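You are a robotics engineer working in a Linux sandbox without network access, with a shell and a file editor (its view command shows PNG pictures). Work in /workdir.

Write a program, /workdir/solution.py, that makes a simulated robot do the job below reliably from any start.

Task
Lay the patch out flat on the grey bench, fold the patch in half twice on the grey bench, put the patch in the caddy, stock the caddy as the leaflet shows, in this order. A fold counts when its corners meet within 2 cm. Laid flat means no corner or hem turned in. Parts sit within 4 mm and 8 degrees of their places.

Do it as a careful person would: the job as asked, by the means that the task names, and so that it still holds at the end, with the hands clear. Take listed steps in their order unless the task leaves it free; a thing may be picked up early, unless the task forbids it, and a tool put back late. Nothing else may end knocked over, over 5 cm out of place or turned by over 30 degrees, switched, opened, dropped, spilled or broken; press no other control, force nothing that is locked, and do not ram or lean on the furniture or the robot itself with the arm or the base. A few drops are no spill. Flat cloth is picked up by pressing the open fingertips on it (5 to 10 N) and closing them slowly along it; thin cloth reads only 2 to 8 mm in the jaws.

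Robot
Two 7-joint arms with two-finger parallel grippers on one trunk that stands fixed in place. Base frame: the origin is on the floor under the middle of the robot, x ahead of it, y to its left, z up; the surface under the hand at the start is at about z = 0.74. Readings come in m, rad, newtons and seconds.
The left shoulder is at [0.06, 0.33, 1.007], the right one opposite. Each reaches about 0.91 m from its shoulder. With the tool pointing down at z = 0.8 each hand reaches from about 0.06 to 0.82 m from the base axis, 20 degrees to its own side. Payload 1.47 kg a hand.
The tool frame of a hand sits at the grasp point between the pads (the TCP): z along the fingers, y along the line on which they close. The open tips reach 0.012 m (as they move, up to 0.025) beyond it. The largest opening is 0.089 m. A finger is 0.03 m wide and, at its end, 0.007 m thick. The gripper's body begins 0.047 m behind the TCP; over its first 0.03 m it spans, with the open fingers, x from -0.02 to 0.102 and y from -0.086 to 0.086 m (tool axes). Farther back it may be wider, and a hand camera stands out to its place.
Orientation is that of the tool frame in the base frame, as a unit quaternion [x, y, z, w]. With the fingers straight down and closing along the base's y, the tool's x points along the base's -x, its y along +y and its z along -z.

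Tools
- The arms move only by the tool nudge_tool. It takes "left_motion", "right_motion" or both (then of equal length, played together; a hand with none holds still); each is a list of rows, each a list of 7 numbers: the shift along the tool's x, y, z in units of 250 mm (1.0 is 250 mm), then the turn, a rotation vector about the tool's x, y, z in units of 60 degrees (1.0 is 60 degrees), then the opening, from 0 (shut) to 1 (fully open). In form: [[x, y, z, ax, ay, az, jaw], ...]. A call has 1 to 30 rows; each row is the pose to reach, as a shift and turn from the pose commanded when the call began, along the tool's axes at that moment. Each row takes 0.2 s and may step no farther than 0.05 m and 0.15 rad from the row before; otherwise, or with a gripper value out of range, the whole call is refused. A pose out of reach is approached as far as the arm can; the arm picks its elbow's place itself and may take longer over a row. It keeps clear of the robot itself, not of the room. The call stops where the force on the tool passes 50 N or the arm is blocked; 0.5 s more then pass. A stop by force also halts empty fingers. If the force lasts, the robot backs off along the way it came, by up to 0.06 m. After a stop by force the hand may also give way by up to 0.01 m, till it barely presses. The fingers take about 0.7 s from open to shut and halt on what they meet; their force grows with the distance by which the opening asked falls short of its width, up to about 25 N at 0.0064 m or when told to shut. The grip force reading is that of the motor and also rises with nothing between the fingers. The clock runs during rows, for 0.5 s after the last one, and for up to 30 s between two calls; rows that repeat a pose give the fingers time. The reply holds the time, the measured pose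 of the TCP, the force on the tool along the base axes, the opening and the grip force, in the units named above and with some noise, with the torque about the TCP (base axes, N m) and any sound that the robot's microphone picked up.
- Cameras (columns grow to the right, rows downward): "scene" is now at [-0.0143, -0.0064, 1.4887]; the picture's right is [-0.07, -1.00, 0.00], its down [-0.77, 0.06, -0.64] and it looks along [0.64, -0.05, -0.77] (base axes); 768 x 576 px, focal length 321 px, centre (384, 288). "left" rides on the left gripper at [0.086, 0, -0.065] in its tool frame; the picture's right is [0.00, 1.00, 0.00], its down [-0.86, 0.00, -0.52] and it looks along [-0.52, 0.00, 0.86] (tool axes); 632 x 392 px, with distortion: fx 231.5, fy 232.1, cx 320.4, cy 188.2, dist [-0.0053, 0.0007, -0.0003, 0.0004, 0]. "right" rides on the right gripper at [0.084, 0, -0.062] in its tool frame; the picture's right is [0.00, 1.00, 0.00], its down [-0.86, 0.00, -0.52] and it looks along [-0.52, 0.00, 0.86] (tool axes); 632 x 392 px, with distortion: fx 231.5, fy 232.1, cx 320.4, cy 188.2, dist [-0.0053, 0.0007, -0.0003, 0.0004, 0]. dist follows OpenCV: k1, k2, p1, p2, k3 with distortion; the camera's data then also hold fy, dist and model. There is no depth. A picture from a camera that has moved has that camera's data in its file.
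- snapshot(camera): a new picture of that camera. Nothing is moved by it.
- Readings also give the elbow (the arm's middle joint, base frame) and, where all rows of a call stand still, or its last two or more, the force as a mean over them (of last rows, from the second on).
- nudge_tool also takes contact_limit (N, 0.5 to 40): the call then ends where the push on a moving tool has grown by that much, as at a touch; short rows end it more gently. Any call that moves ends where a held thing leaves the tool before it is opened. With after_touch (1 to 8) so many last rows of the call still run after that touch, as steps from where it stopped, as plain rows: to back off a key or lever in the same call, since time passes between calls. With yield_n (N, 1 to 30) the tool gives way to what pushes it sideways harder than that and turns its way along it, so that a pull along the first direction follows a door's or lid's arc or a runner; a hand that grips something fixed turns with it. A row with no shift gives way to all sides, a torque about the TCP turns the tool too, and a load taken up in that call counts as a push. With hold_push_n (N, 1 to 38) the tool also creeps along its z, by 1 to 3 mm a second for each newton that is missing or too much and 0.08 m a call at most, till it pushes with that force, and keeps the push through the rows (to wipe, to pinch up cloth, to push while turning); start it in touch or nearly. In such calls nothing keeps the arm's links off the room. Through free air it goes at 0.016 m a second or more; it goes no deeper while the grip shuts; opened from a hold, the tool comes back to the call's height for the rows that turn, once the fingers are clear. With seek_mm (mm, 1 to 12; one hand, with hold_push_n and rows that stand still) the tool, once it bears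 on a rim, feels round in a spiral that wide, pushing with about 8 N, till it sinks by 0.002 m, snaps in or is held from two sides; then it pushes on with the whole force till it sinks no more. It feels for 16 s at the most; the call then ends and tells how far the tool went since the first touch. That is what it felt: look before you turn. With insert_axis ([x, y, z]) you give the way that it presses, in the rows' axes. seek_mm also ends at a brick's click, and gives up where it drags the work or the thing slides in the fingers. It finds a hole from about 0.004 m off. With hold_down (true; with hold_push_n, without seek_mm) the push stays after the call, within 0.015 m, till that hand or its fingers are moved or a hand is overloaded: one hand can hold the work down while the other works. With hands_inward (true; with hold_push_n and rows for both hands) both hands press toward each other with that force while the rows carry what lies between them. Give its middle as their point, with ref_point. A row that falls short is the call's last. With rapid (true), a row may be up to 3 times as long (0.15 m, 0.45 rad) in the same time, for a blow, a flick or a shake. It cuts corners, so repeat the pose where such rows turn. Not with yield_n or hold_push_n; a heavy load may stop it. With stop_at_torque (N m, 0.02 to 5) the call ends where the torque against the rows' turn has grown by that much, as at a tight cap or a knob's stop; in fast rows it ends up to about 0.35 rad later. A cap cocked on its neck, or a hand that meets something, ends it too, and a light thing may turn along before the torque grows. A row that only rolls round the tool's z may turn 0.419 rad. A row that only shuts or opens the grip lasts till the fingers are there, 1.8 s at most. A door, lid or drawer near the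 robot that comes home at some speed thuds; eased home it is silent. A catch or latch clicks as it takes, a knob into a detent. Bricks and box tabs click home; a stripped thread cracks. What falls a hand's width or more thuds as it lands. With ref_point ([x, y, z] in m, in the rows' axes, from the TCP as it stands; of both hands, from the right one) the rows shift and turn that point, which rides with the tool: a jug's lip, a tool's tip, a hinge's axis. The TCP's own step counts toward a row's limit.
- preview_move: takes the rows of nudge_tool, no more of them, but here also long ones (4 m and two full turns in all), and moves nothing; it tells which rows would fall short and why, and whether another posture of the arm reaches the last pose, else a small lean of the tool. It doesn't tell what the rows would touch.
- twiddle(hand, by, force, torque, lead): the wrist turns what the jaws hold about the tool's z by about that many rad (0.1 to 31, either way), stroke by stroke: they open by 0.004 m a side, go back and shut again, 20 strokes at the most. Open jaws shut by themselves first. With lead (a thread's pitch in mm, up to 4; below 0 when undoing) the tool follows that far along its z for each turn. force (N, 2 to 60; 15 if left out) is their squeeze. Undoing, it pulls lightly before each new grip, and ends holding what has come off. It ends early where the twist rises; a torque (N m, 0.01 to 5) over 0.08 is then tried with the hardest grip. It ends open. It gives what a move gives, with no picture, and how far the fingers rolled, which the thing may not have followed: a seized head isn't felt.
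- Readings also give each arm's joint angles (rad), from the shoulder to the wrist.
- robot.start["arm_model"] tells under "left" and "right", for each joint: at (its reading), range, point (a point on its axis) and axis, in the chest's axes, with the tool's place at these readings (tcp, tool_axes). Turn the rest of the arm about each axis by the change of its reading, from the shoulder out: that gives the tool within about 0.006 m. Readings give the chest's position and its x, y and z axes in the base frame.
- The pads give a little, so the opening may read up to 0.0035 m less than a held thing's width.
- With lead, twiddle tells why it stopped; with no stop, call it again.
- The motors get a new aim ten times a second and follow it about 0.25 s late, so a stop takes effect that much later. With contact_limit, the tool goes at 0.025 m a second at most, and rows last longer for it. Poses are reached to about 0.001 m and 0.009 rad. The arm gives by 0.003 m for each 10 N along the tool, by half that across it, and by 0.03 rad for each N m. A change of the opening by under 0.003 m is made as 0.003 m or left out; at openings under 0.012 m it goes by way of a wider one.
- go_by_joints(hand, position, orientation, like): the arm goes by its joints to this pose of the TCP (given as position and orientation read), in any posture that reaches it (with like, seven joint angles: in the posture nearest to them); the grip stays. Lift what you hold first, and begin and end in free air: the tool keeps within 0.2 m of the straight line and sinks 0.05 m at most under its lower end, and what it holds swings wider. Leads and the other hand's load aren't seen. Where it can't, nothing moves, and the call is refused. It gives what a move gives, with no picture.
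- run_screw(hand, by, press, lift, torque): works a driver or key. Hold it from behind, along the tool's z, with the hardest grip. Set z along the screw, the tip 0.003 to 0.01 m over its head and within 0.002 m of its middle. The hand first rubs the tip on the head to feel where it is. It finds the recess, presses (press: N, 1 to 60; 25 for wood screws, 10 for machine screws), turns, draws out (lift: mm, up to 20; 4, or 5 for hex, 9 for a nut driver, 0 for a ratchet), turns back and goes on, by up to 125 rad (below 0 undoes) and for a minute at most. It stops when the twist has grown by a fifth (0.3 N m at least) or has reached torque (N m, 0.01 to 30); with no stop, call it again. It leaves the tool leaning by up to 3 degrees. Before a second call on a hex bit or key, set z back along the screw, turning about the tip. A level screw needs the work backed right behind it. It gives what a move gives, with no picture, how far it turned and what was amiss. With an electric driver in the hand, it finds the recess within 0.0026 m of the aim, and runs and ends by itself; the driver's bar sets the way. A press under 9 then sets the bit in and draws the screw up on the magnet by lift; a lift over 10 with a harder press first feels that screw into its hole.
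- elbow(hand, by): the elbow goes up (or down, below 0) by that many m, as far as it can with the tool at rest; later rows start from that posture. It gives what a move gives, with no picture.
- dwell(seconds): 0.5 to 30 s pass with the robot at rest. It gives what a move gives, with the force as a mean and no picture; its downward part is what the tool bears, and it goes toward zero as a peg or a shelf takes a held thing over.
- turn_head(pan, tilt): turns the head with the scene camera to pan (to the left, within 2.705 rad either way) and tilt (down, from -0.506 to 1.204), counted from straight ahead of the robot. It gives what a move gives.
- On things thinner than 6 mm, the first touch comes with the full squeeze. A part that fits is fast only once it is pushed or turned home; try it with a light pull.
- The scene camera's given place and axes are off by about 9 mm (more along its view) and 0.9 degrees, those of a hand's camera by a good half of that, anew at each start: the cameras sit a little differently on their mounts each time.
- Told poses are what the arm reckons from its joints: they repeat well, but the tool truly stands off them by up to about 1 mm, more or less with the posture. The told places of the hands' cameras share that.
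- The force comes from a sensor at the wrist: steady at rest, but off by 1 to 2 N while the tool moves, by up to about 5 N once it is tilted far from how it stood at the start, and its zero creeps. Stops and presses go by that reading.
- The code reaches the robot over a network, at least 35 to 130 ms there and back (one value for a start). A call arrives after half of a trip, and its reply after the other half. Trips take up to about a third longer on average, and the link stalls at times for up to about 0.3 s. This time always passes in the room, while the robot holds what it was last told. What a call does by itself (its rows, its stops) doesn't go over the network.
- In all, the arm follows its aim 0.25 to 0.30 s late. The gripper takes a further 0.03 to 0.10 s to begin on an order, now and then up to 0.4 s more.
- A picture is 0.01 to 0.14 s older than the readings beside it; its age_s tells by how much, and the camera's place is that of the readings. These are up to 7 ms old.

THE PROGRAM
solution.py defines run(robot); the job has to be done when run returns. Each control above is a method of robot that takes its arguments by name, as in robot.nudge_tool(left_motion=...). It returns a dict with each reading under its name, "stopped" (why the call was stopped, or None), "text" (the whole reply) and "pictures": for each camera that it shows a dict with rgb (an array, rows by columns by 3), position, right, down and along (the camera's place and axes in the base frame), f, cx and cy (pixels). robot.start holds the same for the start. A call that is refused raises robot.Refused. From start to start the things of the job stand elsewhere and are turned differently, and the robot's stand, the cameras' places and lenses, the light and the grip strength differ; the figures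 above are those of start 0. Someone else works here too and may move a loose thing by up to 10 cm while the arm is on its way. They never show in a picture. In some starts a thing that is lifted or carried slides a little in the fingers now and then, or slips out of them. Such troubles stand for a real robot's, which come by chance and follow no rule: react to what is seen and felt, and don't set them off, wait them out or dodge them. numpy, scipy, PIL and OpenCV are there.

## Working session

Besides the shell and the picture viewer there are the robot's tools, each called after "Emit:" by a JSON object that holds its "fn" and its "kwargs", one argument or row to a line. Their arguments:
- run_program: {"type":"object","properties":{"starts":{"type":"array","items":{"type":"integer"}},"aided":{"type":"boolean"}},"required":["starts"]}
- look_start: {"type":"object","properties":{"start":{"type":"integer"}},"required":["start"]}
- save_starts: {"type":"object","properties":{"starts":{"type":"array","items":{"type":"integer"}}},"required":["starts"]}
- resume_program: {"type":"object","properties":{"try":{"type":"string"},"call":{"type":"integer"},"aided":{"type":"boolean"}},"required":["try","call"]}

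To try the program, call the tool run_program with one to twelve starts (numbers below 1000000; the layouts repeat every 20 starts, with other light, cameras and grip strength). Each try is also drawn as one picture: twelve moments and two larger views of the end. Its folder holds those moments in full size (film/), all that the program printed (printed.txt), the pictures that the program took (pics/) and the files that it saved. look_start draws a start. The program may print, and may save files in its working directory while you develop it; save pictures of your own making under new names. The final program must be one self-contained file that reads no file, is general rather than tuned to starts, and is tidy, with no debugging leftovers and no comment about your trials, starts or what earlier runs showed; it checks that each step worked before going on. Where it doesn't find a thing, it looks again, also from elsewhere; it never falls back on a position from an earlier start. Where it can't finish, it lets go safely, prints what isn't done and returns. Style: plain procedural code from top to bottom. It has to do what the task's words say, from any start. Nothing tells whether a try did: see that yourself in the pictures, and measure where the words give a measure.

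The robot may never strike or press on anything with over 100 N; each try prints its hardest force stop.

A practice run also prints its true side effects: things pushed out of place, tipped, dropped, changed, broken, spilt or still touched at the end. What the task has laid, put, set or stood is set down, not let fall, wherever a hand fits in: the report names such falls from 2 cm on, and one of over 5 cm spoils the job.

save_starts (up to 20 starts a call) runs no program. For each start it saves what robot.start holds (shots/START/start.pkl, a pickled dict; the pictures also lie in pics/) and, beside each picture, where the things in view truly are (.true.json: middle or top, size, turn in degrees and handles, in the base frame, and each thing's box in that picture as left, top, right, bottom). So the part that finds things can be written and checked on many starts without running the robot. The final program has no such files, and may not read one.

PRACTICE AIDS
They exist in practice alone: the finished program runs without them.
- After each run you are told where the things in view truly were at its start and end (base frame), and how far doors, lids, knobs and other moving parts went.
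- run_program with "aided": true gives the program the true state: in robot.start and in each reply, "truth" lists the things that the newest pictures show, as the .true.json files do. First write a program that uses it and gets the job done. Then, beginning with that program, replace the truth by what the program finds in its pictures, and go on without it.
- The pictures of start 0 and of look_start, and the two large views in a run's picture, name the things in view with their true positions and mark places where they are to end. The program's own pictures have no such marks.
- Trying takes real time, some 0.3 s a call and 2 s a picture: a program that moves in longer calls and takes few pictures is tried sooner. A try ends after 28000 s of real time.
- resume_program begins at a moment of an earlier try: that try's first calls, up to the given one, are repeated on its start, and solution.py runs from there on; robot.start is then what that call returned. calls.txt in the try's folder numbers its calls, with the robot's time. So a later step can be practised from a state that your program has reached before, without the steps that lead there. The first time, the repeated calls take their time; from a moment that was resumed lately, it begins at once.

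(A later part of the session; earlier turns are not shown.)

```bash
cd /workdir; cat dev/calib.py; cat dev/cloth.py; cat dev/dbg.py; cat dev/exp24.py
```

```text
def rays(cam, uv):
    """Unit rays through pixels, in the camera's own axes (right, down, along)."""
    matrix = np.array([[cam["f"], 0, cam["cx"]], [0, cam.get("fy", cam["f"]), cam["cy"]], [0, 0, 1.0]])
    xy = cv2.undistortPoints(np.asarray(uv, float).reshape(-1, 1, 2), matrix, np.asarray(cam.get("dist", np.zeros(5)), float))
    v = np.column_stack([xy.reshape(-1, 2), np.ones(len(xy))])
    return v / np.linalg.norm(v, axis=1, keepdims=True)


def axes(cam):
    return np.array([cam["right"], cam["down"], cam["along"]])


def on_level(cam, uv, z):
    """Where the rays through pixels meet the level z."""
    directions = rays(cam, uv) @ axes(cam)
    return cam["position"][:2] + directions[:, :2] * (z - cam["position"][2]) / directions[:, 2:]


def remounted(cam, error):
    """The camera's data with the error of its mount (shift and turn, in its own axes) taken out."""
    right, down, along = Rotation.from_rotvec(error[3:]).as_matrix().T @ axes(cam)
    return dict(cam, position=cam["position"] + error[:3] @ axes(cam), right=right, down=down, along=along)


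def meeting_points(places, directions, track, count):
    """For each track, the point nearest to all of its rays."""
    across = np.eye(3) - directions[:, :, None] * directions[:, None, :]
    lhs, rhs = np.tile(1e-9 * np.eye(3), (count, 1, 1)), np.zeros((count, 3))
    np.add.at(lhs, track, across)
    np.add.at(rhs, track, np.einsum("nij,nj->ni", across, places))
    return np.linalg.solve(lhs, rhs[..., None])[..., 0]


def mount_error(cams):
    """Finds how a hand camera sits off its told mount: the rays to a feature from all views must meet."""
    sift, view, ray, looks = cv2.SIFT_create(1500, contrastThreshold=0.012, enable_precise_upscale=True), [], [], []
    for k, cam in enumerate(cams):
        points, look = sift.detectAndCompute(cv2.cvtColor(cam["rgb"], cv2.COLOR_RGB2GRAY), None)
        small = [n for n, p in enumerate(points) if p.size < 10]
        view += [k] * len(small)
        ray.append(rays(cam, [points[n].pt for n in small]))
        looks.append(np.sqrt(look[small] / look[small].sum(1, keepdims=True)))
    view, ray, first = np.array(view), np.vstack(ray), np.cumsum([0] + [len(look) for look in looks])
    pairs = np.array([(first[i] + a.queryIdx, first[j] + a.trainIdx) for i in range(len(cams)) for j in range(i)
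                      for a, b in cv2.BFMatcher().knnMatch(looks[i], looks[j], k=2) if a.distance < 0.82 * b.distance])

    def misses(error, seen, track):
        views = [remounted(cam, error) for cam in cams]
        places = np.array([v["position"] for v in views])[view[seen]]
        directions = np.einsum("nk,nkl->nl", ray[seen], np.array([axes(v) for v in views])[view[seen]])
        reach = meeting_points(places, directions, track, track.max() + 1)[track] - places
        depth = np.maximum(np.sum(reach * directions, 1), 1e-3)
        return cams[0]["f"] * (reach / depth[:, None] - directions), depth

    def worst(error, seen, track):
        miss, depth = misses(error, seen, track)
        size = np.where((depth > 0.12) & (depth < 2.5), np.linalg.norm(miss, axis=1), np.inf)
        return ndimage.maximum(size, track, track)

    error, prior = np.zeros(6), np.array([0.005] * 3 + [0.008] * 3)
    for gate, scale in ((8.0, 1.0), (2.0, 0.4), (0.9, 0.2), (0.7, 0.2)):
        good = pairs[worst(error, pairs.ravel(), np.arange(pairs.size) // 2)[::2] < gate]
        graph = sparse.coo_matrix((np.ones(len(good)), good.T), (len(view), len(view)))
        seen = np.unique(good)
        track = np.unique(sparse.csgraph.connected_components(graph, directed=False)[1][seen], return_inverse=True)[1]
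        fits = worst(error, seen, track) < 2 * gate
        seen, track = seen[fits], np.unique(track[fits], return_inverse=True)[1]
        fit = optimize.least_squares(lambda e: np.r_[misses(e, seen, track)[0].ravel(), 0.1 * e / prior], error,
                                     x_scale=prior, loss="cauchy", f_scale=scale, max_nfev=30)
        error = fit.x
    log('mount', np.round(1000*error,1), len(seen), np.round(250*np.sqrt(np.diag(np.linalg.inv(fit.jac.T@fit.jac))),2))
    return error


SIDE = 0.32
PITCH = 0.001


def greenness(rgb):
    """Colour of each pixel against the bench's grey: log of green over red and of green over blue."""
    logs = np.log(cv2.GaussianBlur(rgb, (0, 0), 0.7).astype(np.float32) + 4)
    a, b = logs[..., 1] - logs[..., 0], logs[..., 1] - logs[..., 2]
    grey = (np.abs(a) < 0.3) & (np.abs(b) < 0.3) & (rgb[..., 1] > 65)
    return a - np.median(a[grey]), b - np.median(b[grey])


def cloth_pixels(rgb):
    a, b = greenness(rgb)
    green = ndimage.binary_opening((a > 0.03) & (a + b > 0.26) & (b > 0.1) & (rgb[..., 1] > 18), iterations=1)
    labels, count = ndimage.label(green)
    if not count:
        return green
    blob = labels == 1 + np.argmax(np.bincount(labels.ravel())[1:])
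    return ndimage.binary_fill_holes(blob | ndimage.binary_closing(blob, iterations=3))


def hidden_pixels(cam):
    """The rim of a hand camera's picture and the part that the open fingers cover."""
    hidden = np.ones(cam["rgb"].shape[:2], np.uint8)
    clear = [(3, 3), (628, 3), (628, 330), (520, 330), (440, 222), (385, 222), (385, 335), (255, 335), (255, 222),
             (200, 222), (120, 330), (3, 330)]
    return cv2.fillPoly(hidden, [np.array(clear)], 0).astype(bool)


def outline_of(cam, z):
    """The patch's outline on the level z, anticlockwise, and whether the picture shows all of it."""
    pixels = cloth_pixels(cam["rgb"])
    if pixels.sum() < 400:
        return None, False
    origin = on_level(cam, np.argwhere(pixels).mean(0)[::-1], z)[0] - 0.4
    plan = plan_view(cam, origin, (800, 800), PITCH, z, cv2.GaussianBlur(pixels.astype(np.float32), (0, 0), 0.7)) > 0.5
    contours = cv2.findContours(plan.astype(np.uint8), cv2.RETR_EXTERNAL, cv2.CHAIN_APPROX_NONE)[0]
    if not contours:
        return None, False
    outline = origin + PITCH * max(contours, key=cv2.contourArea)[:, 0, ::-1]
    if cv2.contourArea(outline.astype(np.float32), True) < 0:
        outline = outline[::-1]
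    return outline, not (pixels & hidden_pixels(cam)).any()


def area_of(outline):
    return cv2.contourArea(outline.astype(np.float32))


def middle_of(outline):
    m = cv2.moments((outline * 1000).astype(np.float32))
    return np.array([m["m10"], m["m01"]]) / m["m00"] / 1000


def inside(outline, xy):
    """How far a point lies inside the outline (below 0: outside)."""
    return cv2.pointPolygonTest(outline.astype(np.float32), (float(xy[0]), float(xy[1])), True)


def box_of(outline):
    """Corners (anticlockwise) of the smallest rectangle round the outline."""
    box = cv2.boxPoints(cv2.minAreaRect((outline * 1000).astype(np.float32))).astype(float) / 1000
    return box if cv2.contourArea(box.astype(np.float32), True) > 0 else box[::-1]


def sides_of(polygon):
    return np.linalg.norm(np.roll(polygon, -1, 0) - polygon, axis=1)


def corners_of(outline):
    """The four points of the outline that reach farthest into the corners of its box."""
    box = box_of(outline)
    ways = [unit(bearing(box[k] - box[k - 1])) + unit(bearing(box[k] - box[(k + 1) % 4])) for k in range(4)]
    return np.array([outline[outline @ way > (outline @ way).max() - 0.001].mean(0) for way in ways])


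def hem_corners(outline):
    """Where straight lines through the four sides of the outline meet (anticlockwise)."""
    box, lines = box_of(outline), []
    for a, b in zip(box, np.roll(box, -1, 0)):
        along = (outline - a) @ (b - a) / np.sum((b - a) ** 2)
        side = outline[(np.abs(along - 0.5) < 0.36) & ((outline - a) @ unit(bearing(b - a) + 90) < 0.05)]
        if len(side) < 10:
            return box
        dx, dy, x, y = cv2.fitLine((1000 * side).astype(np.float32), cv2.DIST_HUBER, 0, 0.01, 0.001).ravel()
        lines.append([-dy, dx, (dx * y - dy * x) / 1000])
    lines = np.array(lines, float)
    return np.array([np.linalg.solve(lines[[k - 1, k], :2], lines[[k - 1, k], 2]) for k in range(4)])


def middle_line(outline, towards):
    """The two ends of the line that halves the outline and runs most nearly that way."""
    corners = hem_corners(outline)
    middles = (corners + np.roll(corners, 1, 0)) / 2
    k = np.argmax([unit(bearing(middles[n - 2] - middles[n])) @ unit(towards) for n in range(4)])
    centre, line = middles.mean(0), bearing(middles[k - 2] - middles[k])
    along = (outline[np.abs((outline - centre) @ unit(line + 90)) < 0.025] - centre) @ unit(line)
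    return centre + np.median(along[along < 0]) * unit(line), centre + np.median(along[along > 0]) * unit(line)


def see_patch(robot, near, height=0.5):
    """Looks down on the patch with the left hand, again from elsewhere till all of it is in view."""
    near = np.array(near, float)
    for attempt in range(4):
        xy = [max(near[0] - 0.21 * height, 0.24), near[1]]
        cam = look(robot, "left", pose(xy, state["bench_z"] + height - 0.093, 0, JAW_MAX, (22, 0)))
        outline, whole = outline_of(cam, state["bench_z"] + 0.003)
        if whole:
            keep('see', cam)  #D
            tidy_posture(robot, "left")
            return outline
        if outline is not None:
            near = (outline.min(0) + outline.max(0)) / 2 - [0.02, 0]
        height = min(height + 0.05, 0.58)
    return outline

import time, pickle, os
_T0=time.time()
def log(*a):
    with open('log.txt','a') as f: print(*a,file=f)
def trace(hands):
    r=state['reading']
    extra=[l for l in r['text'].split('\n') if not l.startswith(('left_','right_','chest','head','clock')) and 'joints allow' not in l]
    log('%6.1f (%5.0f)'%(r['clock'],time.time()-_T0), r['stopped'] or '', *[f"{h[0]} {np.round(measured(h)[:3],4).tolist()} {np.round(measured(h)[3:6]).tolist()} F{r[h+'_force']} w{r[h+'_gripper_width']} g{r[h+'_grip_force']} q{np.round(r[h+'_joint angles'],1).tolist()}" for h in hands], *extra)
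def truth(name='patch'):
    for t in state.get('truth') or []:
        if t['name']==name: return t
_N=[0]
def keep(label,cam):
    t=truth()
    _N[0]+=1
    log('PIC',_N[0],label,t and (t['own_corners'],t['lies_open'],t['top_z']))
    pickle.dump({'cam':cam,'truth':state.get('truth'),'label':label},open('k%03d_%s.pkl'%(_N[0],label),'wb'))
def begin(robot):
    state['reading']=robot.start
    state['truth']=robot.start.get('truth')
    for h in ('left','right'):
        r=robot.start
        sign = -1 if h == "left" else 1
        q=r[h+'_joint angles']
        state['pose'][h]=pose(r[h+'_position'],0,azimuth(h,r[h+'_position'])-sign*np.degrees(q[6]), 0.0 if r[h+'_grip_force']>10 else r[h+'_gripper_width'])
        state['pose'][h]=measured(h)
def own_corners(robot):
    snapshot(robot,'scene'); t=truth()
    if t is None:
        for c in ('left','right'):
            snapshot(robot,c); t=t or truth()
    return np.array(t['own_corners']) if t else np.zeros((4,3))
def gaps(robot,label):
    c=own_corners(robot); t=truth() or {}
    d=np.linalg.norm(c[:,None]-c[None],axis=2)
    log('GAPS',label,np.round(1000*(c-c[0]))[1:].astype(int).tolist(),'max %.0f pairs %.0f'%(1000*d.max(),1000*min(max(d[0,1],d[2,3]),max(d[0,3],d[1,2]))),t.get('lies_open'),t.get('top_z')); return c
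def true_survey():
    b=truth('grey bench')['top']; state['front']=b[0]-0.355; state['left_edge']=b[1]+0.62; state['held_x']=0
    parts=[t for t in state['truth'] if 'tilt' in t and t['name'] not in ('leaflet','caddy')]
    state['obstacles']=[(np.array(t['centre'][:2]),max(t['size'][:2])/2,t['size'][2]) for t in parts]
    lf=truth('leaflet')
    state['limit']=max([t['centre'][1]+(0.07 if t['size'][2]>0.06 else 0.055) for t in parts]+[0.0,lf['centre'][1]+0.26 if lf else b[1]+0.12])
    log('SURVEY',state['front'],state['limit'])

def calibrate_left(robot):
    cams=[]
    for xy,z,heading,lean in [((0.32,0.28),1.10,-20,30),((0.50,0.30),1.04,-80,30),((0.45,0.10),1.05,-150,15),((0.32,-0.05),1.0,-30,35),((0.40,0.0),1.07,60,10),((0.45,0.12),0.98,0,40)]:
        cams.append(look(robot,'left',pose(xy,z,heading,JAW_MAX,lean*unit(heading))))
        keep('calL',cams[-1])
    state['mount']['left']=mount_error(cams)

def calibrate_right(robot,b):
    cams=[]; o=np.array([b[0]-.355,b[1]])
    for xy,z,heading,lean in [((0.08,-0.28),1.08,0,25),((0.16,-0.25),1.02,80,25),((0.2,-0.2),1.04,150,15),((0.12,-0.06),1.0,20,15),((0.14,-0.05),1.04,-70,20),((0.06,-0.1),0.96,0,40)]:
        cams.append(look(robot,'right',pose(o+xy,z,heading,JAW_MAX,lean*unit(heading))))
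        keep('calR',cams[-1])

def shape(label,o):
    log(label,'box',np.round(sides_of(box_of(o)),3),'area %.4f'%area_of(o),'hems',np.round(sides_of(hem_corners(o)),3),'gaps',np.round(np.linalg.norm(corner_gaps(o),axis=1),3))

def run(robot):
    begin(robot); true_survey()
    c=truth()['centre'][:2]; b=truth('grey bench')['top']; tray=np.array([b[0]-.182,b[1]-.33])
    settle_posture(robot,'right',pose([0.33,-0.42],1.05,20,JAW_MAX))
    settle_posture(robot,'left',pose([0.35,0.25],1.08,0,JAW_MAX))
    calibrate_left(robot)
    park(robot,'left')
    keep('scene',snapshot(robot,'scene'))
    calibrate_right(robot,b)
    park(robot,'right')
    o=see_patch(robot,c)
    for attempt in range(3):
        o=lay_flat(robot,o)
        if o is None: return
        log('STAGE flat',state['reading']['clock'],truth()['lies_open']); shape('FOLD0',o)
        o=first_fold(robot,o); gaps(robot,'fold1'); shape('STRIP',o)
        if area_of(o)>.056 or area_of(o)<.047: continue
        o=turn_strip(robot,o); gaps(robot,'turned'); shape('STRIP',o)
        log('STAGE strip',state['reading']['clock'])
        o=second_fold(robot,o); gaps(robot,'fold2'); shape('SQUARE',o)
        if .023<area_of(o)<.029: break
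    else: return
    log('STAGE square',state['reading']['clock'])
    put_in_caddy(robot,o,tray)
    keep('tray',look(robot,'right',pose(tray-[0.06,0],0.95,0,JAW_MAX,(22,0)))); gaps(robot,'tray')
```

```bash
cd /workdir; cat dev/hands.py
```

```text
def width(hand):
    return state["reading"][hand + "_gripper_width"]


def holds(hand):
    return width(hand) > 0.0008


def tips_of(hand):
    p = measured(hand)
    return p[:3] + tips_beyond_tcp(p[6]) * rotation(p).apply([0, 0, 1.0])


def span_now():
    return np.linalg.norm((tips_of("left") - tips_of("right"))[:2])


def middle_now():
    return (tips_of("left") + tips_of("right"))[:2] / 2


def line_now():
    return 90 + wrap(bearing(tips_of("left") - tips_of("right")) - 90)


def slide_fingers(robot, hand, start, end, shift=(0.0, 0.0), force=7):
    """Moves the fingers slowly from one opening to another while they press on the cloth."""
    p, count = measured(hand), max(2, int(abs(end - start) / 0.006))
    rows = [changed(p, jaw=jaw, xy=p[:2] + np.multiply(shift, k / count), heading=p[3] + 0.3 * (k % 2))
            for k, jaw in enumerate(np.linspace(start, end, count + 1))][1:]
    move(robot, {hand: rows + rows[-1:] * 3}, hold_push_n=force)


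def hover(robot, grasps, low=False, lean=0):
    """Brings the open fingers to just above the cloth. A grasp: place, heading, opening, shift while shutting."""
    for heights, step in (((0.04, 0.04) if low else (0.17, 0.08), 0.045), ((0.028, 0.008), 0.025)):
        if not move(robot, {hand: [tips_at(hand, xy, height, heading, jaw, lean * unit(heading), height < 0.1) for height in heights]
                            for hand, (xy, heading, jaw, _) in grasps.items()}, step=step):
            return False
    return True


def gather(robot, hand, jaw, shift=(0.0, 0.0), force=7):
    """Presses the open fingertips on the cloth and closes them along it."""
    move(robot, {hand: [measured(hand)] * 3}, hold_push_n=force - 1)
    slide_fingers(robot, hand, jaw, 0.0, shift, force)


def lift_off(robot, hands):
    move(robot, {hand: [changed(measured(hand), z=measured(hand)[2] + 0.025)] for hand in hands})
    return all(holds(hand) for hand in hands)


def pinch(robot, grasps, widenings=(0.0, 0.016)):
    """Pinches the cloth up with each hand. A hand that comes up empty takes more of it."""
    hands = list(grasps)
    for wider in widenings:
        takes = {hand: (grasps[hand][0] + grasps[hand][3] * wider / grasps[hand][2], grasps[hand][1], grasps[hand][2] + wider,
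                        grasps[hand][3] * (1 + wider / grasps[hand][2])) for hand in hands}
        if not hover(robot, takes, low=wider > 0):
            return False
        for hand, (_, _, jaw, shift) in takes.items():
            gather(robot, hand, jaw, shift)
        if lift_off(robot, hands):
            return all(holds(hand) for hand in grasps)
        hands = [hand for hand in hands if not holds(hand)]
    return False


def let_go(robot, hands, jaw=0.045):
    move(robot, {hand: [changed(measured(hand), jaw=jaw)] for hand in hands})
    move(robot, {hand: [tips_at(hand, tips_of(hand)[:2], max(0.17, tips_of(hand)[2] - state["bench_z"]), measured(hand)[3], jaw)]
                 for hand in hands})


def park(robot, hand):
    y, heading = (state["limit"] - 0.27, 45) if hand == "right" else (state["limit"] + 0.5, 0)
    move(robot, {hand: [pose([state["front"] + 0.1, y], 1.06, heading, 0.06)]})
    tidy_posture(robot, hand)


def carry(robot, stations, step=0.045, lean=(0.0, 0.0), **options):
    """Takes both hands along, as they stand to each other. A station: the middle between them, the height,
    the bearing from the right hand to the left and the span."""
    line, paths, fine = line_now(), {}, []
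    here = np.array([*middle_now(), (tips_of("left") + tips_of("right"))[2] / 2 - state["bench_z"], line, span_now()])
    for xy, height, turn, span in stations:
        there = np.array([*xy, height, turn, span])
        fine += list(np.linspace(here, there, 2 + int(abs(turn - here[3]) / 25))[1:])
        here = there
    for hand, side in (("left", 0.5), ("right", -0.5)):
        heading = measured(hand)[3] - line
        paths[hand] = [tips_at(hand, [x, y] + side * span * unit(turn), height, heading + turn, 0, lean) for x, y, height, turn, span in fine]
    return move(robot, paths, step=step, **options) and holds("left") and holds("right")


def stretch(robot, height, most):
    """Draws the hands apart till the cloth between them is taut, and gives the span that leaves it just slack."""
    carry(robot, [(middle_now(), height, line_now(), span_now() + most)], step=0.01, contact_limit=2)
    log('STRETCH', span_now())  #D
    return span_now() - 0.006


def vertices_of(outline):
    hull = cv2.convexHull(outline.astype(np.float32))
    points = cv2.approxPolyDP(hull, 0.009, True)[:, 0].astype(float)
    return points if cv2.contourArea(points.astype(np.float32), True) > 0 else points[::-1]


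def corner_angle(outline, vertex, reach=0.06):
    """The angle that the outline makes at a vertex, between points so far from it."""
    k = np.argmin(np.linalg.norm(outline - vertex, axis=1))
    arms = []
    for ring in (np.roll(outline, -k, 0), np.roll(outline, -k - 1, 0)[::-1]):
        far = np.linalg.norm(ring - vertex, axis=1)
        arms.append(ring[np.argmax(far > reach)] - ring[np.argmax(far > 0.2 * reach)])
    return abs(wrap(bearing(arms[0]) - bearing(arms[1])))


def apex_of(outline):
    """The square corner of a patch that lies folded to a triangle, else None."""
    size, points = cv2.minEnclosingTriangle((1000 * outline[:, None]).astype(np.float32))
    points = points[:, 0].astype(float) / 1000
    if area_of(outline) > 0.85 * size / 1e6 and 0.4 < area_of(outline) / SIDE ** 2 < 0.54:
        return outline[np.argmin(np.linalg.norm(outline - points[np.argmax(sides_of(points)) - 1], axis=1))]
    return None


def hang_and_trail(robot, outline, turn, jaw):
    """Lifts the patch by an outstanding corner and trails it down on the bench. A triangle is lifted by a small pinch
    well inside its square corner, which takes the upper layer alone."""
    middle, points, apex, state["held_x"] = middle_of(outline), vertices_of(outline), apex_of(outline), 0.0
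    merits = [np.linalg.norm(point - middle) + 0.2 * (point - middle) @ unit(turn) - max(corner_angle(outline, point, 0.04) - 92, 0) / 400
              for point in points]
    tip = points[np.argmax(merits)] if apex is None else apex
    inward = unit(bearing(outline[np.abs(np.linalg.norm(outline - tip, axis=1) - 0.05) < 0.004].mean(0) - tip))
    jaw, depth = (jaw + 0.008, 0.012) if apex is None else (jaw + 0.002, 0.032)
    log('APEX', apex)  #D
    xy = tip + (jaw / 2 + depth) * inward
    heading = azimuth("left", xy) + wrap(bearing(inward) + 90 - azimuth("left", xy), 180)
    held = pinch(robot, {"left": (xy, heading, jaw, inward * jaw / 2)})
    if held:
        tail, way = np.array([state["front"] + 0.33, state["limit"] + 0.07]), unit(132)
        over = np.maximum(middle, [state["front"] + 0.1, state["limit"] + 0.08])
        held = (move(robot, {"left": [tips_at("left", over, 0.25, heading, 0), tips_at("left", over, 0.47, heading, 0),
                                      tips_at("left", tail, 0.47, heading, 0)]}) and
                move(robot, {"left": [tips_at("left", tail + way * ahead, height, heading, 0) for ahead, height
                                      in ((-0.01, 0.43), (0.04, 0.36), (0.25, 0.16), (0.43, 0.01))]}, step=0.035))
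    let_go(robot, ["left"], jaw)
    return held


def grasp_near(outline, vertex, along, inward, jaw):
    """Where to pinch along an edge, as near to its end as both fingers find cloth under them."""
    depths = np.arange(-0.012, 0.06, 0.002)
    for gap in np.arange(0.009, 0.06, 0.003):
        under = [depths[[inside(outline, vertex + a * along + d * inward) > 0 for d in depths]]
                 for a in (gap - 0.002, gap + jaw + 0.002)]
        if min(len(run) for run in under) >= 6:
            depth = max(run[0] for run in under) + 0.011
            if min(run[-1] for run in under) >= depth - 0.004:
                return vertex + (gap + jaw / 2) * along + depth * inward
    return None


def clear_of_parts(xy):
    return min(np.linalg.norm(xy - place) for place, _, _ in state["obstacles"]) > 0.06


def turned(v, degrees):
    return np.linalg.norm(v) * unit(bearing(v) + degrees)


def edge_grasps(outline, right, left, inward, jaw):
    """How the hands take the two ends of an edge, and what that costs in lean and twist; None if they can't."""
    line = 90 + wrap(bearing(left - right) - 90)
    left_xy = grasp_near(outline, left, -unit(line), inward, jaw)
    if not -20 < line < 195 or left_xy is None:
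        return None
    for swing in np.sign(azimuth("right", right) - line + 90) * np.array([0, 15, 30, 45]):
        heading = line - 90 + swing
        right_xy = grasp_near(outline, right, unit(line + swing), turned(inward, swing), jaw)
        if right_xy is None or np.linalg.norm(left_xy - right_xy) < 0.19 or not clear_of_parts(right_xy):
            continue
        p = tips_at("right", right_xy, 0.05, heading, jaw, level=True)
        if np.hypot(*p[4:6]) <= 36 and wrist_span("right", p) < 0.635:
            grasps = {"right": (right_xy, heading, jaw, unit(line + swing) * jaw / 2), "left": (left_xy, line - 90, jaw, -unit(line) * jaw / 2)}
            return grasps, np.hypot(*p[4:6]) / 15 + abs(swing) / 20 + abs(line - 90) / 120
    return None


def best_edge(outline, jaw):
    """The edge of the outline that is most like a whole hem, among those that the two hands can take."""
    points, best = vertices_of(outline), None
    for k, skip in np.ndindex(len(points), 3):
        a, b = points[k], points[(k + skip + 1) % len(points)]
        length, along, inward = np.linalg.norm(b - a), unit(bearing(b - a)), unit(bearing(b - a) + 90)
        depths = (outline - a) @ inward
        if not 0.24 < length < 0.48 or depths.min() < -0.035:
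            continue
        tenth = np.floor(10 * (outline - a) @ along / length)
        wavy = np.std([0, 0] + [depths[tenth == n].min() for n in range(10)])
        angles = np.array([corner_angle(outline, a), corner_angle(outline, b)])
        unlike = min(abs(length - SIDE) / 0.015, 3 + abs(length - SIDE) / 0.04) + np.abs(angles - 90).sum() / 20 + wavy / 0.002
        just_held = max(abs(a[0] - state["held_x"]), abs(b[0] - state["held_x"])) < 0.1
        for right, left, away in ((a, b, True), (b, a, depths.max() < 0.21)):
            found = edge_grasps(outline, right, left, inward, jaw)
            if found is None:
                continue
            cost = unlike + found[1] + 8 * just_held + (0 if away else 10 if area_of(outline) > 0.8 * SIDE ** 2 else 0.5)
            log('  edge', np.round(right, 3), np.round(left, 3), 'len %.3f' % length, angles.round(), 'wavy %.4f' % wavy, away, 'cost %.1f' % cost, 'unlike %.1f' % unlike)  #D
            if best is None or cost < best["cost"]:
                best = dict(cost=cost, inward=inward, hem=depths.max() > 0.21, away=away, jaw=jaw, grasps=found[0])
    return best


def smooth_out(robot, hand, jaw, outward):
    """Sets a pinch down and opens it along the bench, so that the outer finger draws the pleat out."""
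    p = measured(hand)
    across = unit(p[3] + 90)
    move(robot, {hand: [p] * 3}, hold_push_n=4)
    slide_fingers(robot, hand, 0.0, jaw, across * np.sign(across @ outward) * jaw / 2, 5)


def set_down(robot):
    """Lowers what a hand still holds onto the free part of the bench and lets go."""
    for hand, other in (("left", "right"), ("right", "left")):
        if holds(hand) and state["pose"][hand][6] == 0 and tips_of(hand)[2] > state["bench_z"] + 0.06:
            let_go(robot, [other])
            park(robot, other)
            heading, xy = measured(hand)[3], work_middle() - [0, 0.05 if hand == "right" else 0]
            move(robot, {hand: [tips_at(hand, tips_of(hand)[:2], 0.45, heading, 0), tips_at(hand, xy, 0.45, heading, 0),
                                tips_at(hand, xy + [-0.08, 0.05], 0.03, heading, 0)]})
            let_go(robot, [hand])


def lay_by_edge(robot, edge):
    """Lifts the patch by the two ends of an edge and draws it down on the bench with the same face up. Drawn away
    from the robot, it runs over the bench's front edge, which combs out the hem that trails."""
    front, held = state["front"], pinch(robot, edge["grasps"])
    if edge["away"]:
        track = [(-0.03, 0.4), (-0.03, 0.23), (0.1, 0.17), (0.22, 0.05), (0.3, 0.025), (0.345, 0.006)]
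    else:
        track = [(0.42, 0.38), (0.42, 0.35), (0.38, 0.31), (0.23, 0.155), (0.09, 0.035), (0.05, 0.006)]
    y = state["limit"] + (0.05 if edge["hem"] else 0.09)
    if held:
        span = span_now()
        over = np.maximum(middle_now() + 0.08 * edge["inward"], [front + 0.05, y + 0.02 + span / 2 * np.sin(np.radians(line_now()))])
        held = carry(robot, [(over, 0.2, line_now(), span), (over, 0.38, line_now(), span),
                             ([front + track[0][0], y + span / 2 + 0.02], track[0][1], 90, span)])
    if held:
        span, state["held_x"] = stretch(robot, track[0][1], 0.11), front + track[-1][0]
        held = carry(robot, [([front + ahead, y + span / 2], height, 90, span) for ahead, height in track[1:]], step=0.035)
    if held and edge["hem"]:
        for hand, outward in (("right", unit(-90)), ("left", unit(90))):
            smooth_out(robot, hand, edge["jaw"] + 0.01, outward)
    set_down(robot)
    let_go(robot, ["left", "right"], edge["jaw"] + 0.01)
    park(robot, "right")
    return held


def corner_gaps(outline):
    """For each corner of the outline's box, the way from it to the nearest point of the outline."""
    return np.array([outline[np.argmin(np.linalg.norm(outline - corner, axis=1))] - corner for corner in box_of(outline)])


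def lies_flat(outline, slack, share=0.965):
    corners, box = corners_of(outline), box_of(outline)
    log('FLAT?', 'area %.4f' % area_of(outline), np.round(sides_of(corners), 3), np.round(np.linalg.norm(corner_gaps(outline), axis=1), 3), np.round(1000*np.array(truth()['own_corners'])[:,2]-740), truth()['lies_open'], np.round(sides_of(np.array(truth()['own_corners'])), 3))  #D
    return area_of(outline) > share * SIDE ** 2 and np.linalg.norm(corner_gaps(outline), axis=1).max() < slack


def wipe_corners(robot, outline):
    """At each corner one finger holds the patch down while the other wipes outward, which lays down what stands up."""
    box = box_of(outline)
    for k, gap in enumerate(corner_gaps(outline)):
        inward = unit(bearing(gap + 0.03 * unit(bearing(box[k - 2] - box[k]))))
        stroke = np.clip(2 * np.linalg.norm(gap) + 0.028, 0.05, 0.078)
        xy = box[k] + (stroke + 0.014) * inward
        heading = azimuth("left", xy) + wrap(bearing(inward) + 90 - azimuth("left", xy), 180)
        if hover(robot, {"left": (xy, heading, 0.0, None)}):
            move(robot, {"left": [measured("left")] * 3}, hold_push_n=5)
            slide_fingers(robot, "left", 0.0, stroke, -inward * stroke / 2, 5)
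        let_go(robot, ["left"], stroke)


def work_middle():
    return np.array([state["front"] + 0.2, state["limit"] + 0.18])


def lay_flat(robot, outline):
    """Shakes out and lays down the patch, each time by the best hem in sight, till it lies flat."""
    best, stale, jaw = 0.0, 2, 0.036
    for attempt in range(30):
        if outline is not None and lies_flat(outline, 0.045, 0.92):
            log('WIPE')  #D
            wipe_corners(robot, outline)
            outline = see_patch(robot, work_middle())
        if outline is None or lies_flat(outline, np.clip(0.008 + 0.001 * attempt, 0.013, 0.018)):
            return outline
        area = area_of(outline)
        edge = best_edge(outline, jaw) if stale < (6 if area > 0.8 * SIDE ** 2 else 2) else None
        log('ACTION', attempt, 'edge' if edge else 'hang', edge and edge['hem'], jaw)  #D
        held = lay_by_edge(robot, edge) if edge else hang_and_trail(robot, outline, 20 + 130 * attempt, jaw)
        jaw = 0.036 if held else min(jaw + 0.01, 0.066)
        outline = see_patch(robot, work_middle())
        if not held:
            stale += 0.7
        elif outline is not None:
            stale = 0 if not edge or area_of(outline) > 1.06 * best else stale + 1
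            best = area_of(outline) if not edge else max(best, area_of(outline))
    return outline if outline is not None and lies_flat(outline, 0.02) else None
```

```bash
cd /workdir; cat dev/folds.py; cat dev/data.py dev/lib.py dev/ik.py dev/rack.py; cat dev/s.sh dev/g.sh
```

```text
INWARD = {"left": -1, "right": 1}
OVERHANG = 0.026


def drop_crease(robot, hands, jaw):
    """Lets go of a crease and tips it forward as the fingers leave."""
    move(robot, {hand: [changed(measured(hand), jaw=jaw)] for hand in hands})
    move(robot, {hand: [changed(measured(hand), z=measured(hand)[2] + 0.03, xy=measured(hand)[:2] + [0.03, 0]),
                        changed(measured(hand), z=measured(hand)[2] + 0.07, xy=measured(hand)[:2] + [0.04, 0])] for hand in hands})
    let_go(robot, hands, jaw)


def first_fold(robot, outline):
    """Pinches the patch at both ends of its middle line, lifts it till it hangs double, lowers it before the bench
    and draws it on over the front edge, which keeps both halves taut."""
    right, left = middle_line(outline, 90)
    line, front = bearing(left - right), state["front"]
    log('FOLD1', right.round(4), left.round(4), truth()['own_corners'])  #D
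    inward, jaw = 0.012 * unit(line), 0.042
    grasps = {"right": (right + inward + [0.001, 0], line, jaw, np.zeros(2)), "left": (left - inward + [0.001, 0], line, jaw, np.zeros(2))}
    held = pinch(robot, grasps, (0.0,))
    log('GATHER', width('right'), width('left'))  #D
    if held:
        span = span_now()
        y = state["limit"] + 0.04 + span / 2
        held = carry(robot, [(middle_now(), 0.2, line_now(), span), ([front + 0.05, y], 0.2, 90, span)])
    if held:
        span = stretch(robot, 0.2, 0.04)
        gaps(robot, 'hang')  #D
        held = (carry(robot, [([front - 0.035, y], 0.2, 90, span), ([front - 0.035, y], 0.04, 90, span), ([front + 0.02, y], 0.02, 90, span)], lean=(-20, 0), step=0.035)
                and carry(robot, [([front + 0.2, y], 0.011, 90, span)], step=0.03))
        gaps(robot, 'drawn')  #D
    set_down(robot)
    drop_crease(robot, grasps, 0.03)
    park(robot, "right")
    return see_patch(robot, [front + 0.14, state["limit"] + 0.2])


def slide_patch(robot, xy, heading, stations):
    """Presses the left hand's open fingertips on the patch and slides it over the bench. A station: place and heading."""
    jaw, lean = 0.08, -14 if stations[-1][0][0] < 0.34 else 0
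    if hover(robot, {"left": (xy, heading, jaw, None)}, lean=lean):
        move(robot, {"left": [measured("left")] * 8}, hold_push_n=3)
        p = measured("left")
        move(robot, {"left": [changed(p, xy=p[:2] + place - xy, heading=turn, lean=turned(p[4:6], turn - heading)) for place, turn in stations]},
             step=0.015, turn=0.1, hold_push_n=3)
    let_go(robot, ["left"], jaw)


def scoop_pose(hand, tip, height, lean, jaw):
    """A hand's pose, pointing down and toward the other hand, with the lower finger's tip at this place and height."""
    side = INWARD[hand]
    p = pose(tip, state["bench_z"] + height, 0, jaw, (0, side * lean))
    _, y, z = rotation(p).as_matrix().T
    p[:3] -= side * y * jaw / 2 + tips_beyond_tcp(jaw) * z
    return p


def sweep(robot, tips, stations, **options):
    """Takes scooping hands through stations: ahead of and inward from their tips' places, height, lean and opening."""
    return move(robot, {hand: [scoop_pose(hand, tip + [ahead, INWARD[hand] * inward], height, lean, jaw)
                               for ahead, inward, height, lean, jaw in stations] for hand, tip in tips.items()}, **options)


def scoop(robot, corners):
    """Takes corners that stand out over the bench's front edge by their faces: a finger dips beside each, goes under it
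    and raises it, then the other shuts on it. Gives the places of the fingertips."""
    tips = {hand: np.array([state["front"] - 0.023, y + INWARD[hand] * 0.021]) for hand, y in corners.items()}
    sweep(robot, tips, [(0, -0.08, 0.15, 45, 0.066), (0, -0.06, 0.02, 45, 0.066)])
    sweep(robot, tips, [(0, -0.026, -0.033, 45, 0.066), (0, -0.003, -0.033, 45, 0.066)], step=0.015, contact_limit=6)
    sweep(robot, tips, [(0, 0, 0.004, 45, 0.045), (0.008, 0, 0.006, 45, 0.045)], step=0.008)
    tips = {hand: tip + [0.008, 0] for hand, tip in tips.items()}
    sweep(robot, tips, [(0, 0, 0.006, 45, jaw) for jaw in (0.036, 0.027, 0.018, 0.009, 0, 0, 0)])
    for hand in tips: log('GATHER scoop', hand, width(hand), state['reading'][hand + '_grip_force'])  #D
    return tips


def near_corners(outline):
    """The outline's right and left corner on the robot's side."""
    return np.array([outline[outline @ way < (outline @ way).min() + 0.001].mean(0) for way in (unit(45), unit(-45))])


def ordered_corners(outline):
    """The near right, far right, far left and near left corner."""
    corners = hem_corners(outline)
    return np.roll(corners, -np.argmin(corners @ unit(45)), 0)


def slide_to_edge(robot, outline):
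    """Slides the patch square to the bench till its near end stands out over the front edge, clear of the parts.
    Gives the near corners, reckoned from the far ones since the end droops."""
    lengths, y = sides_of(ordered_corners(outline))[[0, 2], None], max(0.22, state["limit"] + 0.12)
    for attempt in range(4):
        corners = ordered_corners(outline)
        turn = bearing(corners[1] + corners[2] - corners[0] - corners[3])
        near = corners[1:3] - lengths * unit(turn)
        middle = (near + corners[1:3]).mean(0) / 2
        squared = middle + np.array([turned(corner - middle, -turn) for corner in near])
        shift = np.array([state["front"] - OVERHANG - squared[:, 0].mean(), y - squared[0, 1]])
        log('GAPS slide', shift.round(4), round(turn, 1), near.round(4).tolist(), truth()['own_corners'], state["front"] - OVERHANG, y)  #D
        if abs(shift[0]) < 0.004 and abs(shift[1]) < 0.015 and abs(turn) < 3:
            return near
        slide_patch(robot, middle, turn, [(middle + shift, 0)])
        outline = see_patch(robot, middle + shift)
        if outline is None:
            break
    return None


def turn_strip(robot, outline):
    """Turns the strip on the bench till its open hems face the right hand."""
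    near, far = middle_line(outline, 0)
    place = np.array([state["front"] + 0.19, max(0.3, state["limit"] + 0.2)])
    slide_patch(robot, (near + far) / 2, bearing(far - near), [(place, 0), (place, 90)])
    return see_patch(robot, place)


def scene_corners(robot):
    cam = snapshot(robot, "scene")
    keep('scene', cam)  #D
    return near_corners(outline_of(cam, state["bench_z"] + 0.003)[0])


def withdraw(robot, tips, height, lean):
    """Opens scooping hands and draws the lower fingers out from under the corners."""
    sweep(robot, tips, [(0, inward, height + rise, lean - upright, 0.02) for inward, rise, upright in
                        ((0.003, 0, 0), (-0.015, 0.003, 3), (-0.035, 0.022, 10), (-0.04, 0.16, 15))], step=0.02)


def second_fold(robot, outline):
    """Lifts the strip by one end, draws it on over the front edge and lays the held end back on the free one."""
    state["reading"] = robot.turn_head(pan=0.7, tilt=1.1)
    scene_error = scene_corners(robot) - ordered_corners(outline)[[0, 3]]
    log('FOLD2 scene error', scene_error.round(4).tolist())  #D
    held = slide_to_edge(robot, outline)
    tips = scoop(robot, {"right": held[0, 1], "left": held[1, 1]})
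    sweep(robot, tips, [(ahead, 0.004, height, lean, 0) for ahead, height, lean in
                        ((0.03, 0.06, 50), (0.12, 0.2, 65), (0.16, 0.35, 65), (-0.03, 0.35, 65), (-0.03, 0.23, 65))])
    gaps(robot, 'hang')  #D
    sweep(robot, tips, [(ahead, 0.004, height, 60, 0) for ahead, height in ((0.1, 0.19), (0.2, 0.13), (0.25, 0.12))], step=0.03)
    for stations in (((0.14, 0.135, 60), (0.07, 0.09, 55)), ((0.02, 0.035, 50), (0, 0.012, 45))):
        way = scene_corners(robot) - scene_error - held
        log('GAPS true', truth()['own_corners'], 'free', (way + held).round(4).tolist(), way.round(4).tolist())  #D
        aims = {hand: tips[hand] + [way[k, 0] - 0.006, way[:, 1].mean()] for k, hand in enumerate(("right", "left"))}
        sweep(robot, aims, [(ahead, 0.003, height, lean, 0) for ahead, height, lean in stations], step=0.02)
    withdraw(robot, aims, 0.012, 45)
    park(robot, "right")
    return see_patch(robot, (aims["left"] + aims["right"]) / 2 + [0.07, 0])


def trailing(xy, height, hang, lean):
    """The right hand's pose with the packet's corner: as it lies (hang 0) or with its diagonal upright (hang 1)."""
    p = pose(xy, state["bench_z"] + height, -45 * hang, 0, hang * np.array([-25, 25]) + (1 - hang) * np.array([0, lean]))
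    p[:3] -= tips_beyond_tcp(0) * rotation(p).apply([0, 0, 1.0])
    return p


def put_in_caddy(robot, outline, tray):
    """Lifts the packet by its four open corners and trails it down in the tray along its diagonal."""
    held = slide_to_edge(robot, outline)
    park(robot, "left")
    gaps(robot, 'slid')  #D
    start, end = scoop(robot, {"right": held[0, 1]})["right"], tray + [-0.066, -0.06]
    move(robot, {"right": [trailing(start + 0.02, 0.08, 0.5, 45), trailing(start + [0.05, 0.02], 0.2, 1, 45),
                           trailing([start[0] + 0.03, state["limit"] + 0.06], 0.32, 1, 45), trailing(end + 0.135, 0.32, 1, 45)]})
    tidy_posture(robot, "right")
    gaps(robot, 'carried')  #D
    move(robot, {"right": [trailing(end + ahead, height, hang, 28) for ahead, height, hang in
                           ((0.135, 0.22, 1), (0.113, 0.176, 1), (0.064, 0.106, 0.7), (0.014, 0.041, 0.2), (0, 0.02, 0))]}, step=0.03)
    withdraw(robot, {"right": end}, 0.02, 28)
    return True


exec(open('/workdir/dev/lib.py').read())
import os
def load(p): return [pickle.load(open(f,'rb')) for f in sorted(glob.glob(p))]
NAMES=['eyelet tin','needle case','twine spool','beeswax block','pole splint','seam sealer bottle','patch tape roll']
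def dataset():
    if os.path.exists('/tmp/ds.pkl'): return pickle.load(open('/tmp/ds.pkl','rb'))
    out={}
    for d in sorted(glob.glob('/workdir/runs/046_*')+glob.glob('/workdir/runs/007_*')+[f'/workdir/runs/040_start{s}' for s in (7,8,9,10,12,15,17,18) if os.path.exists(f'/workdir/runs/040_start{s}')]):
        L,R,X=load(d+'/k*calL.pkl'),load(d+'/k*calR.pkl'),load(d+'/k*rack.pkl')+load(d+'/k*parts.pkl')
        eL,eR=mount_error([v['cam'] for v in L]),mount_error([v['cam'] for v in R])
        T={}
        for v in L+R:
            for t in v['truth']: T[t['name']+('' if 'centre' in t else ' top')]=t
        out[os.path.basename(d)]=dict(L=[remounted(v['cam'],eL) for v in L],R=[remounted(v['cam'],eR) for v in R],X=[remounted(v['cam'],eR) for v in X],T=T,eL=eL,eR=eR)
    pickle.dump(out,open('/tmp/ds.pkl','wb')); return out
import sys,pickle,glob,numpy as np
np.set_printoptions(precision=4,suppress=True,linewidth=170)
src=''.join(open(f'/workdir/dev/{n}.py').read() for n in ('core','calib','cloth','hands','folds'))
exec(src)
def log(*a): pass
import pickle,sys,numpy as np
sys.path.insert(0,'/workdir/dev')
from core import *
S=pickle.load(open('/workdir/shots/7/start.pkl','rb'))
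M=S['arm_model']
def fk(hand,q):
    m=M[hand]; R=np.eye(3); t=np.zeros(3)
    for ax,at,pt,a in zip(m['axis'],m['at'],m['point'],q):
        r=Rotation.from_rotvec(np.array(ax)*(a-at)).as_matrix(); p=np.array(pt)
        t=R@(p-r@p)+t; R=R@r
    return R@np.array(m['tcp'])+t+[0,0,1.007], R@np.array(m['tool_axes']).T
def ik(hand,p,q0):
    lo,hi=np.array(M[hand]['range']).T
    T=rotation(p).as_matrix()
    def f(q):
        x,R=fk(hand,q)
        return np.r_[(x-p[:3])*10,Rotation.from_matrix(R@T.T).as_rotvec(),0.01*(q-q0),0.01*q[2]]
    lo=lo.copy();hi=hi.copy();lo[6]=-9;hi[6]=9
    r=optimize.least_squares(f,np.clip(q0,lo+1e-3,hi-1e-3),bounds=(lo,hi))
    return r.x,np.linalg.norm(r.fun[:6])
exec(open('/workdir/dev/lib.py').read())
def load(p): return [pickle.load(open(f,'rb')) for f in sorted(glob.glob(p))]
for s in (20,46,77):
    cal=load(f'/workdir/runs/007_start{s}/k*calR.pkl'); rack=load(f'/workdir/runs/007_start{s}/k*rack.pkl')
    e=mount_error([d['cam'] for d in cal]); print(s,e*1000)
    c=[t for d in cal for t in d['truth'] if t['name']=='caddy' and 'centre' in t][0]['centre']
    org=np.array([c[0]+.07,c[1]-.15]); P=.00025
    rows=[]
    for z in (.756,.759,.762,.765):
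        cs=[]
        for k in (0,2,3):
            cam=remounted(rack[k]['cam'],e); im=plan_view(cam,org,(400,1200),P,z)
            r=cv2.GaussianBlur(im[...,0].astype(np.float32),(0,0),2); wood=np.median(r[80:120,150:1000])
            m=r<.8*wood; lab,n=ndimage.label(m); out=[]
            for i,sl in enumerate(ndimage.find_objects(lab)):
                h,w=sl[0].stop-sl[0].start,sl[1].stop-sl[1].start
                if 50<h<170 and 50<w<170 and abs((sl[0].start+sl[0].stop)/2-190)<40: out.append([org[0]+P*(sl[0].start+sl[0].stop-1)/2-c[0],org[1]+P*(sl[1].start+sl[1].stop-1)/2-c[1],h*P,w*P])
            out=np.array(sorted(out,key=lambda o:-o[1]))[:6]; cs.append(out)
            if z==.762 and s==20: rows.append(im)
        n=min(map(len,cs)); print(z,[np.round(1000*o[:n,:2].mean(0),1) for o in cs])
        if z==.762: print(np.round(1000*np.mean([o[:n] for o in cs],0),1).T)
    if rows: cv2.imwrite('/tmp/m.png',np.vstack(rows)[...,::-1])
#!/bin/bash
r=$1; shift
for d in $( [ $# -gt 0 ] && for s in "$@"; do echo /workdir/runs/${r}_start$s; done || ls -d /workdir/runs/${r}_*); do echo "== $(basename $d) actions $(grep -c ACTION $d/log.txt) wipes $(grep -c WIPE $d/log.txt) slides $(grep -c 'GAPS slide' $d/log.txt) $(grep GATHER $d/log.txt | sed 's/GATHER//;s/scoop right/R/;s/scoop left/L/' | tr -d '\n')"; grep -h 'GAPS fold\|GAPS tray\|FOLD0\|STRIP\|SQUARE\|reach' $d/log.txt | sed -E 's/\[\[.*\]\] max/max/; s/box \[([0-9.]+) +([0-9.]+) [^]]*\]/\1x\2/; s/hems \[[^]]*\] //' | cut -c1-110 | awk '/^GAPS/{printf "%s | ", $0; next} {print}' | uniq; echo; done
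#!/bin/bash
# g.sh run [starts]
r=$1; shift
for d in $( [ $# -gt 0 ] && for s in "$@"; do echo /workdir/runs/${r}_start$s; done || ls -d /workdir/runs/${r}_*); do echo "== $d"; grep -h 'GAPS\|GATHER\|FOLD\|STRIP\|SQUARE\|STAGE\|stopped\|reach' $d/log.txt | cut -c1-200; grep -A3 -h Traceback $d/printed.txt; done
```

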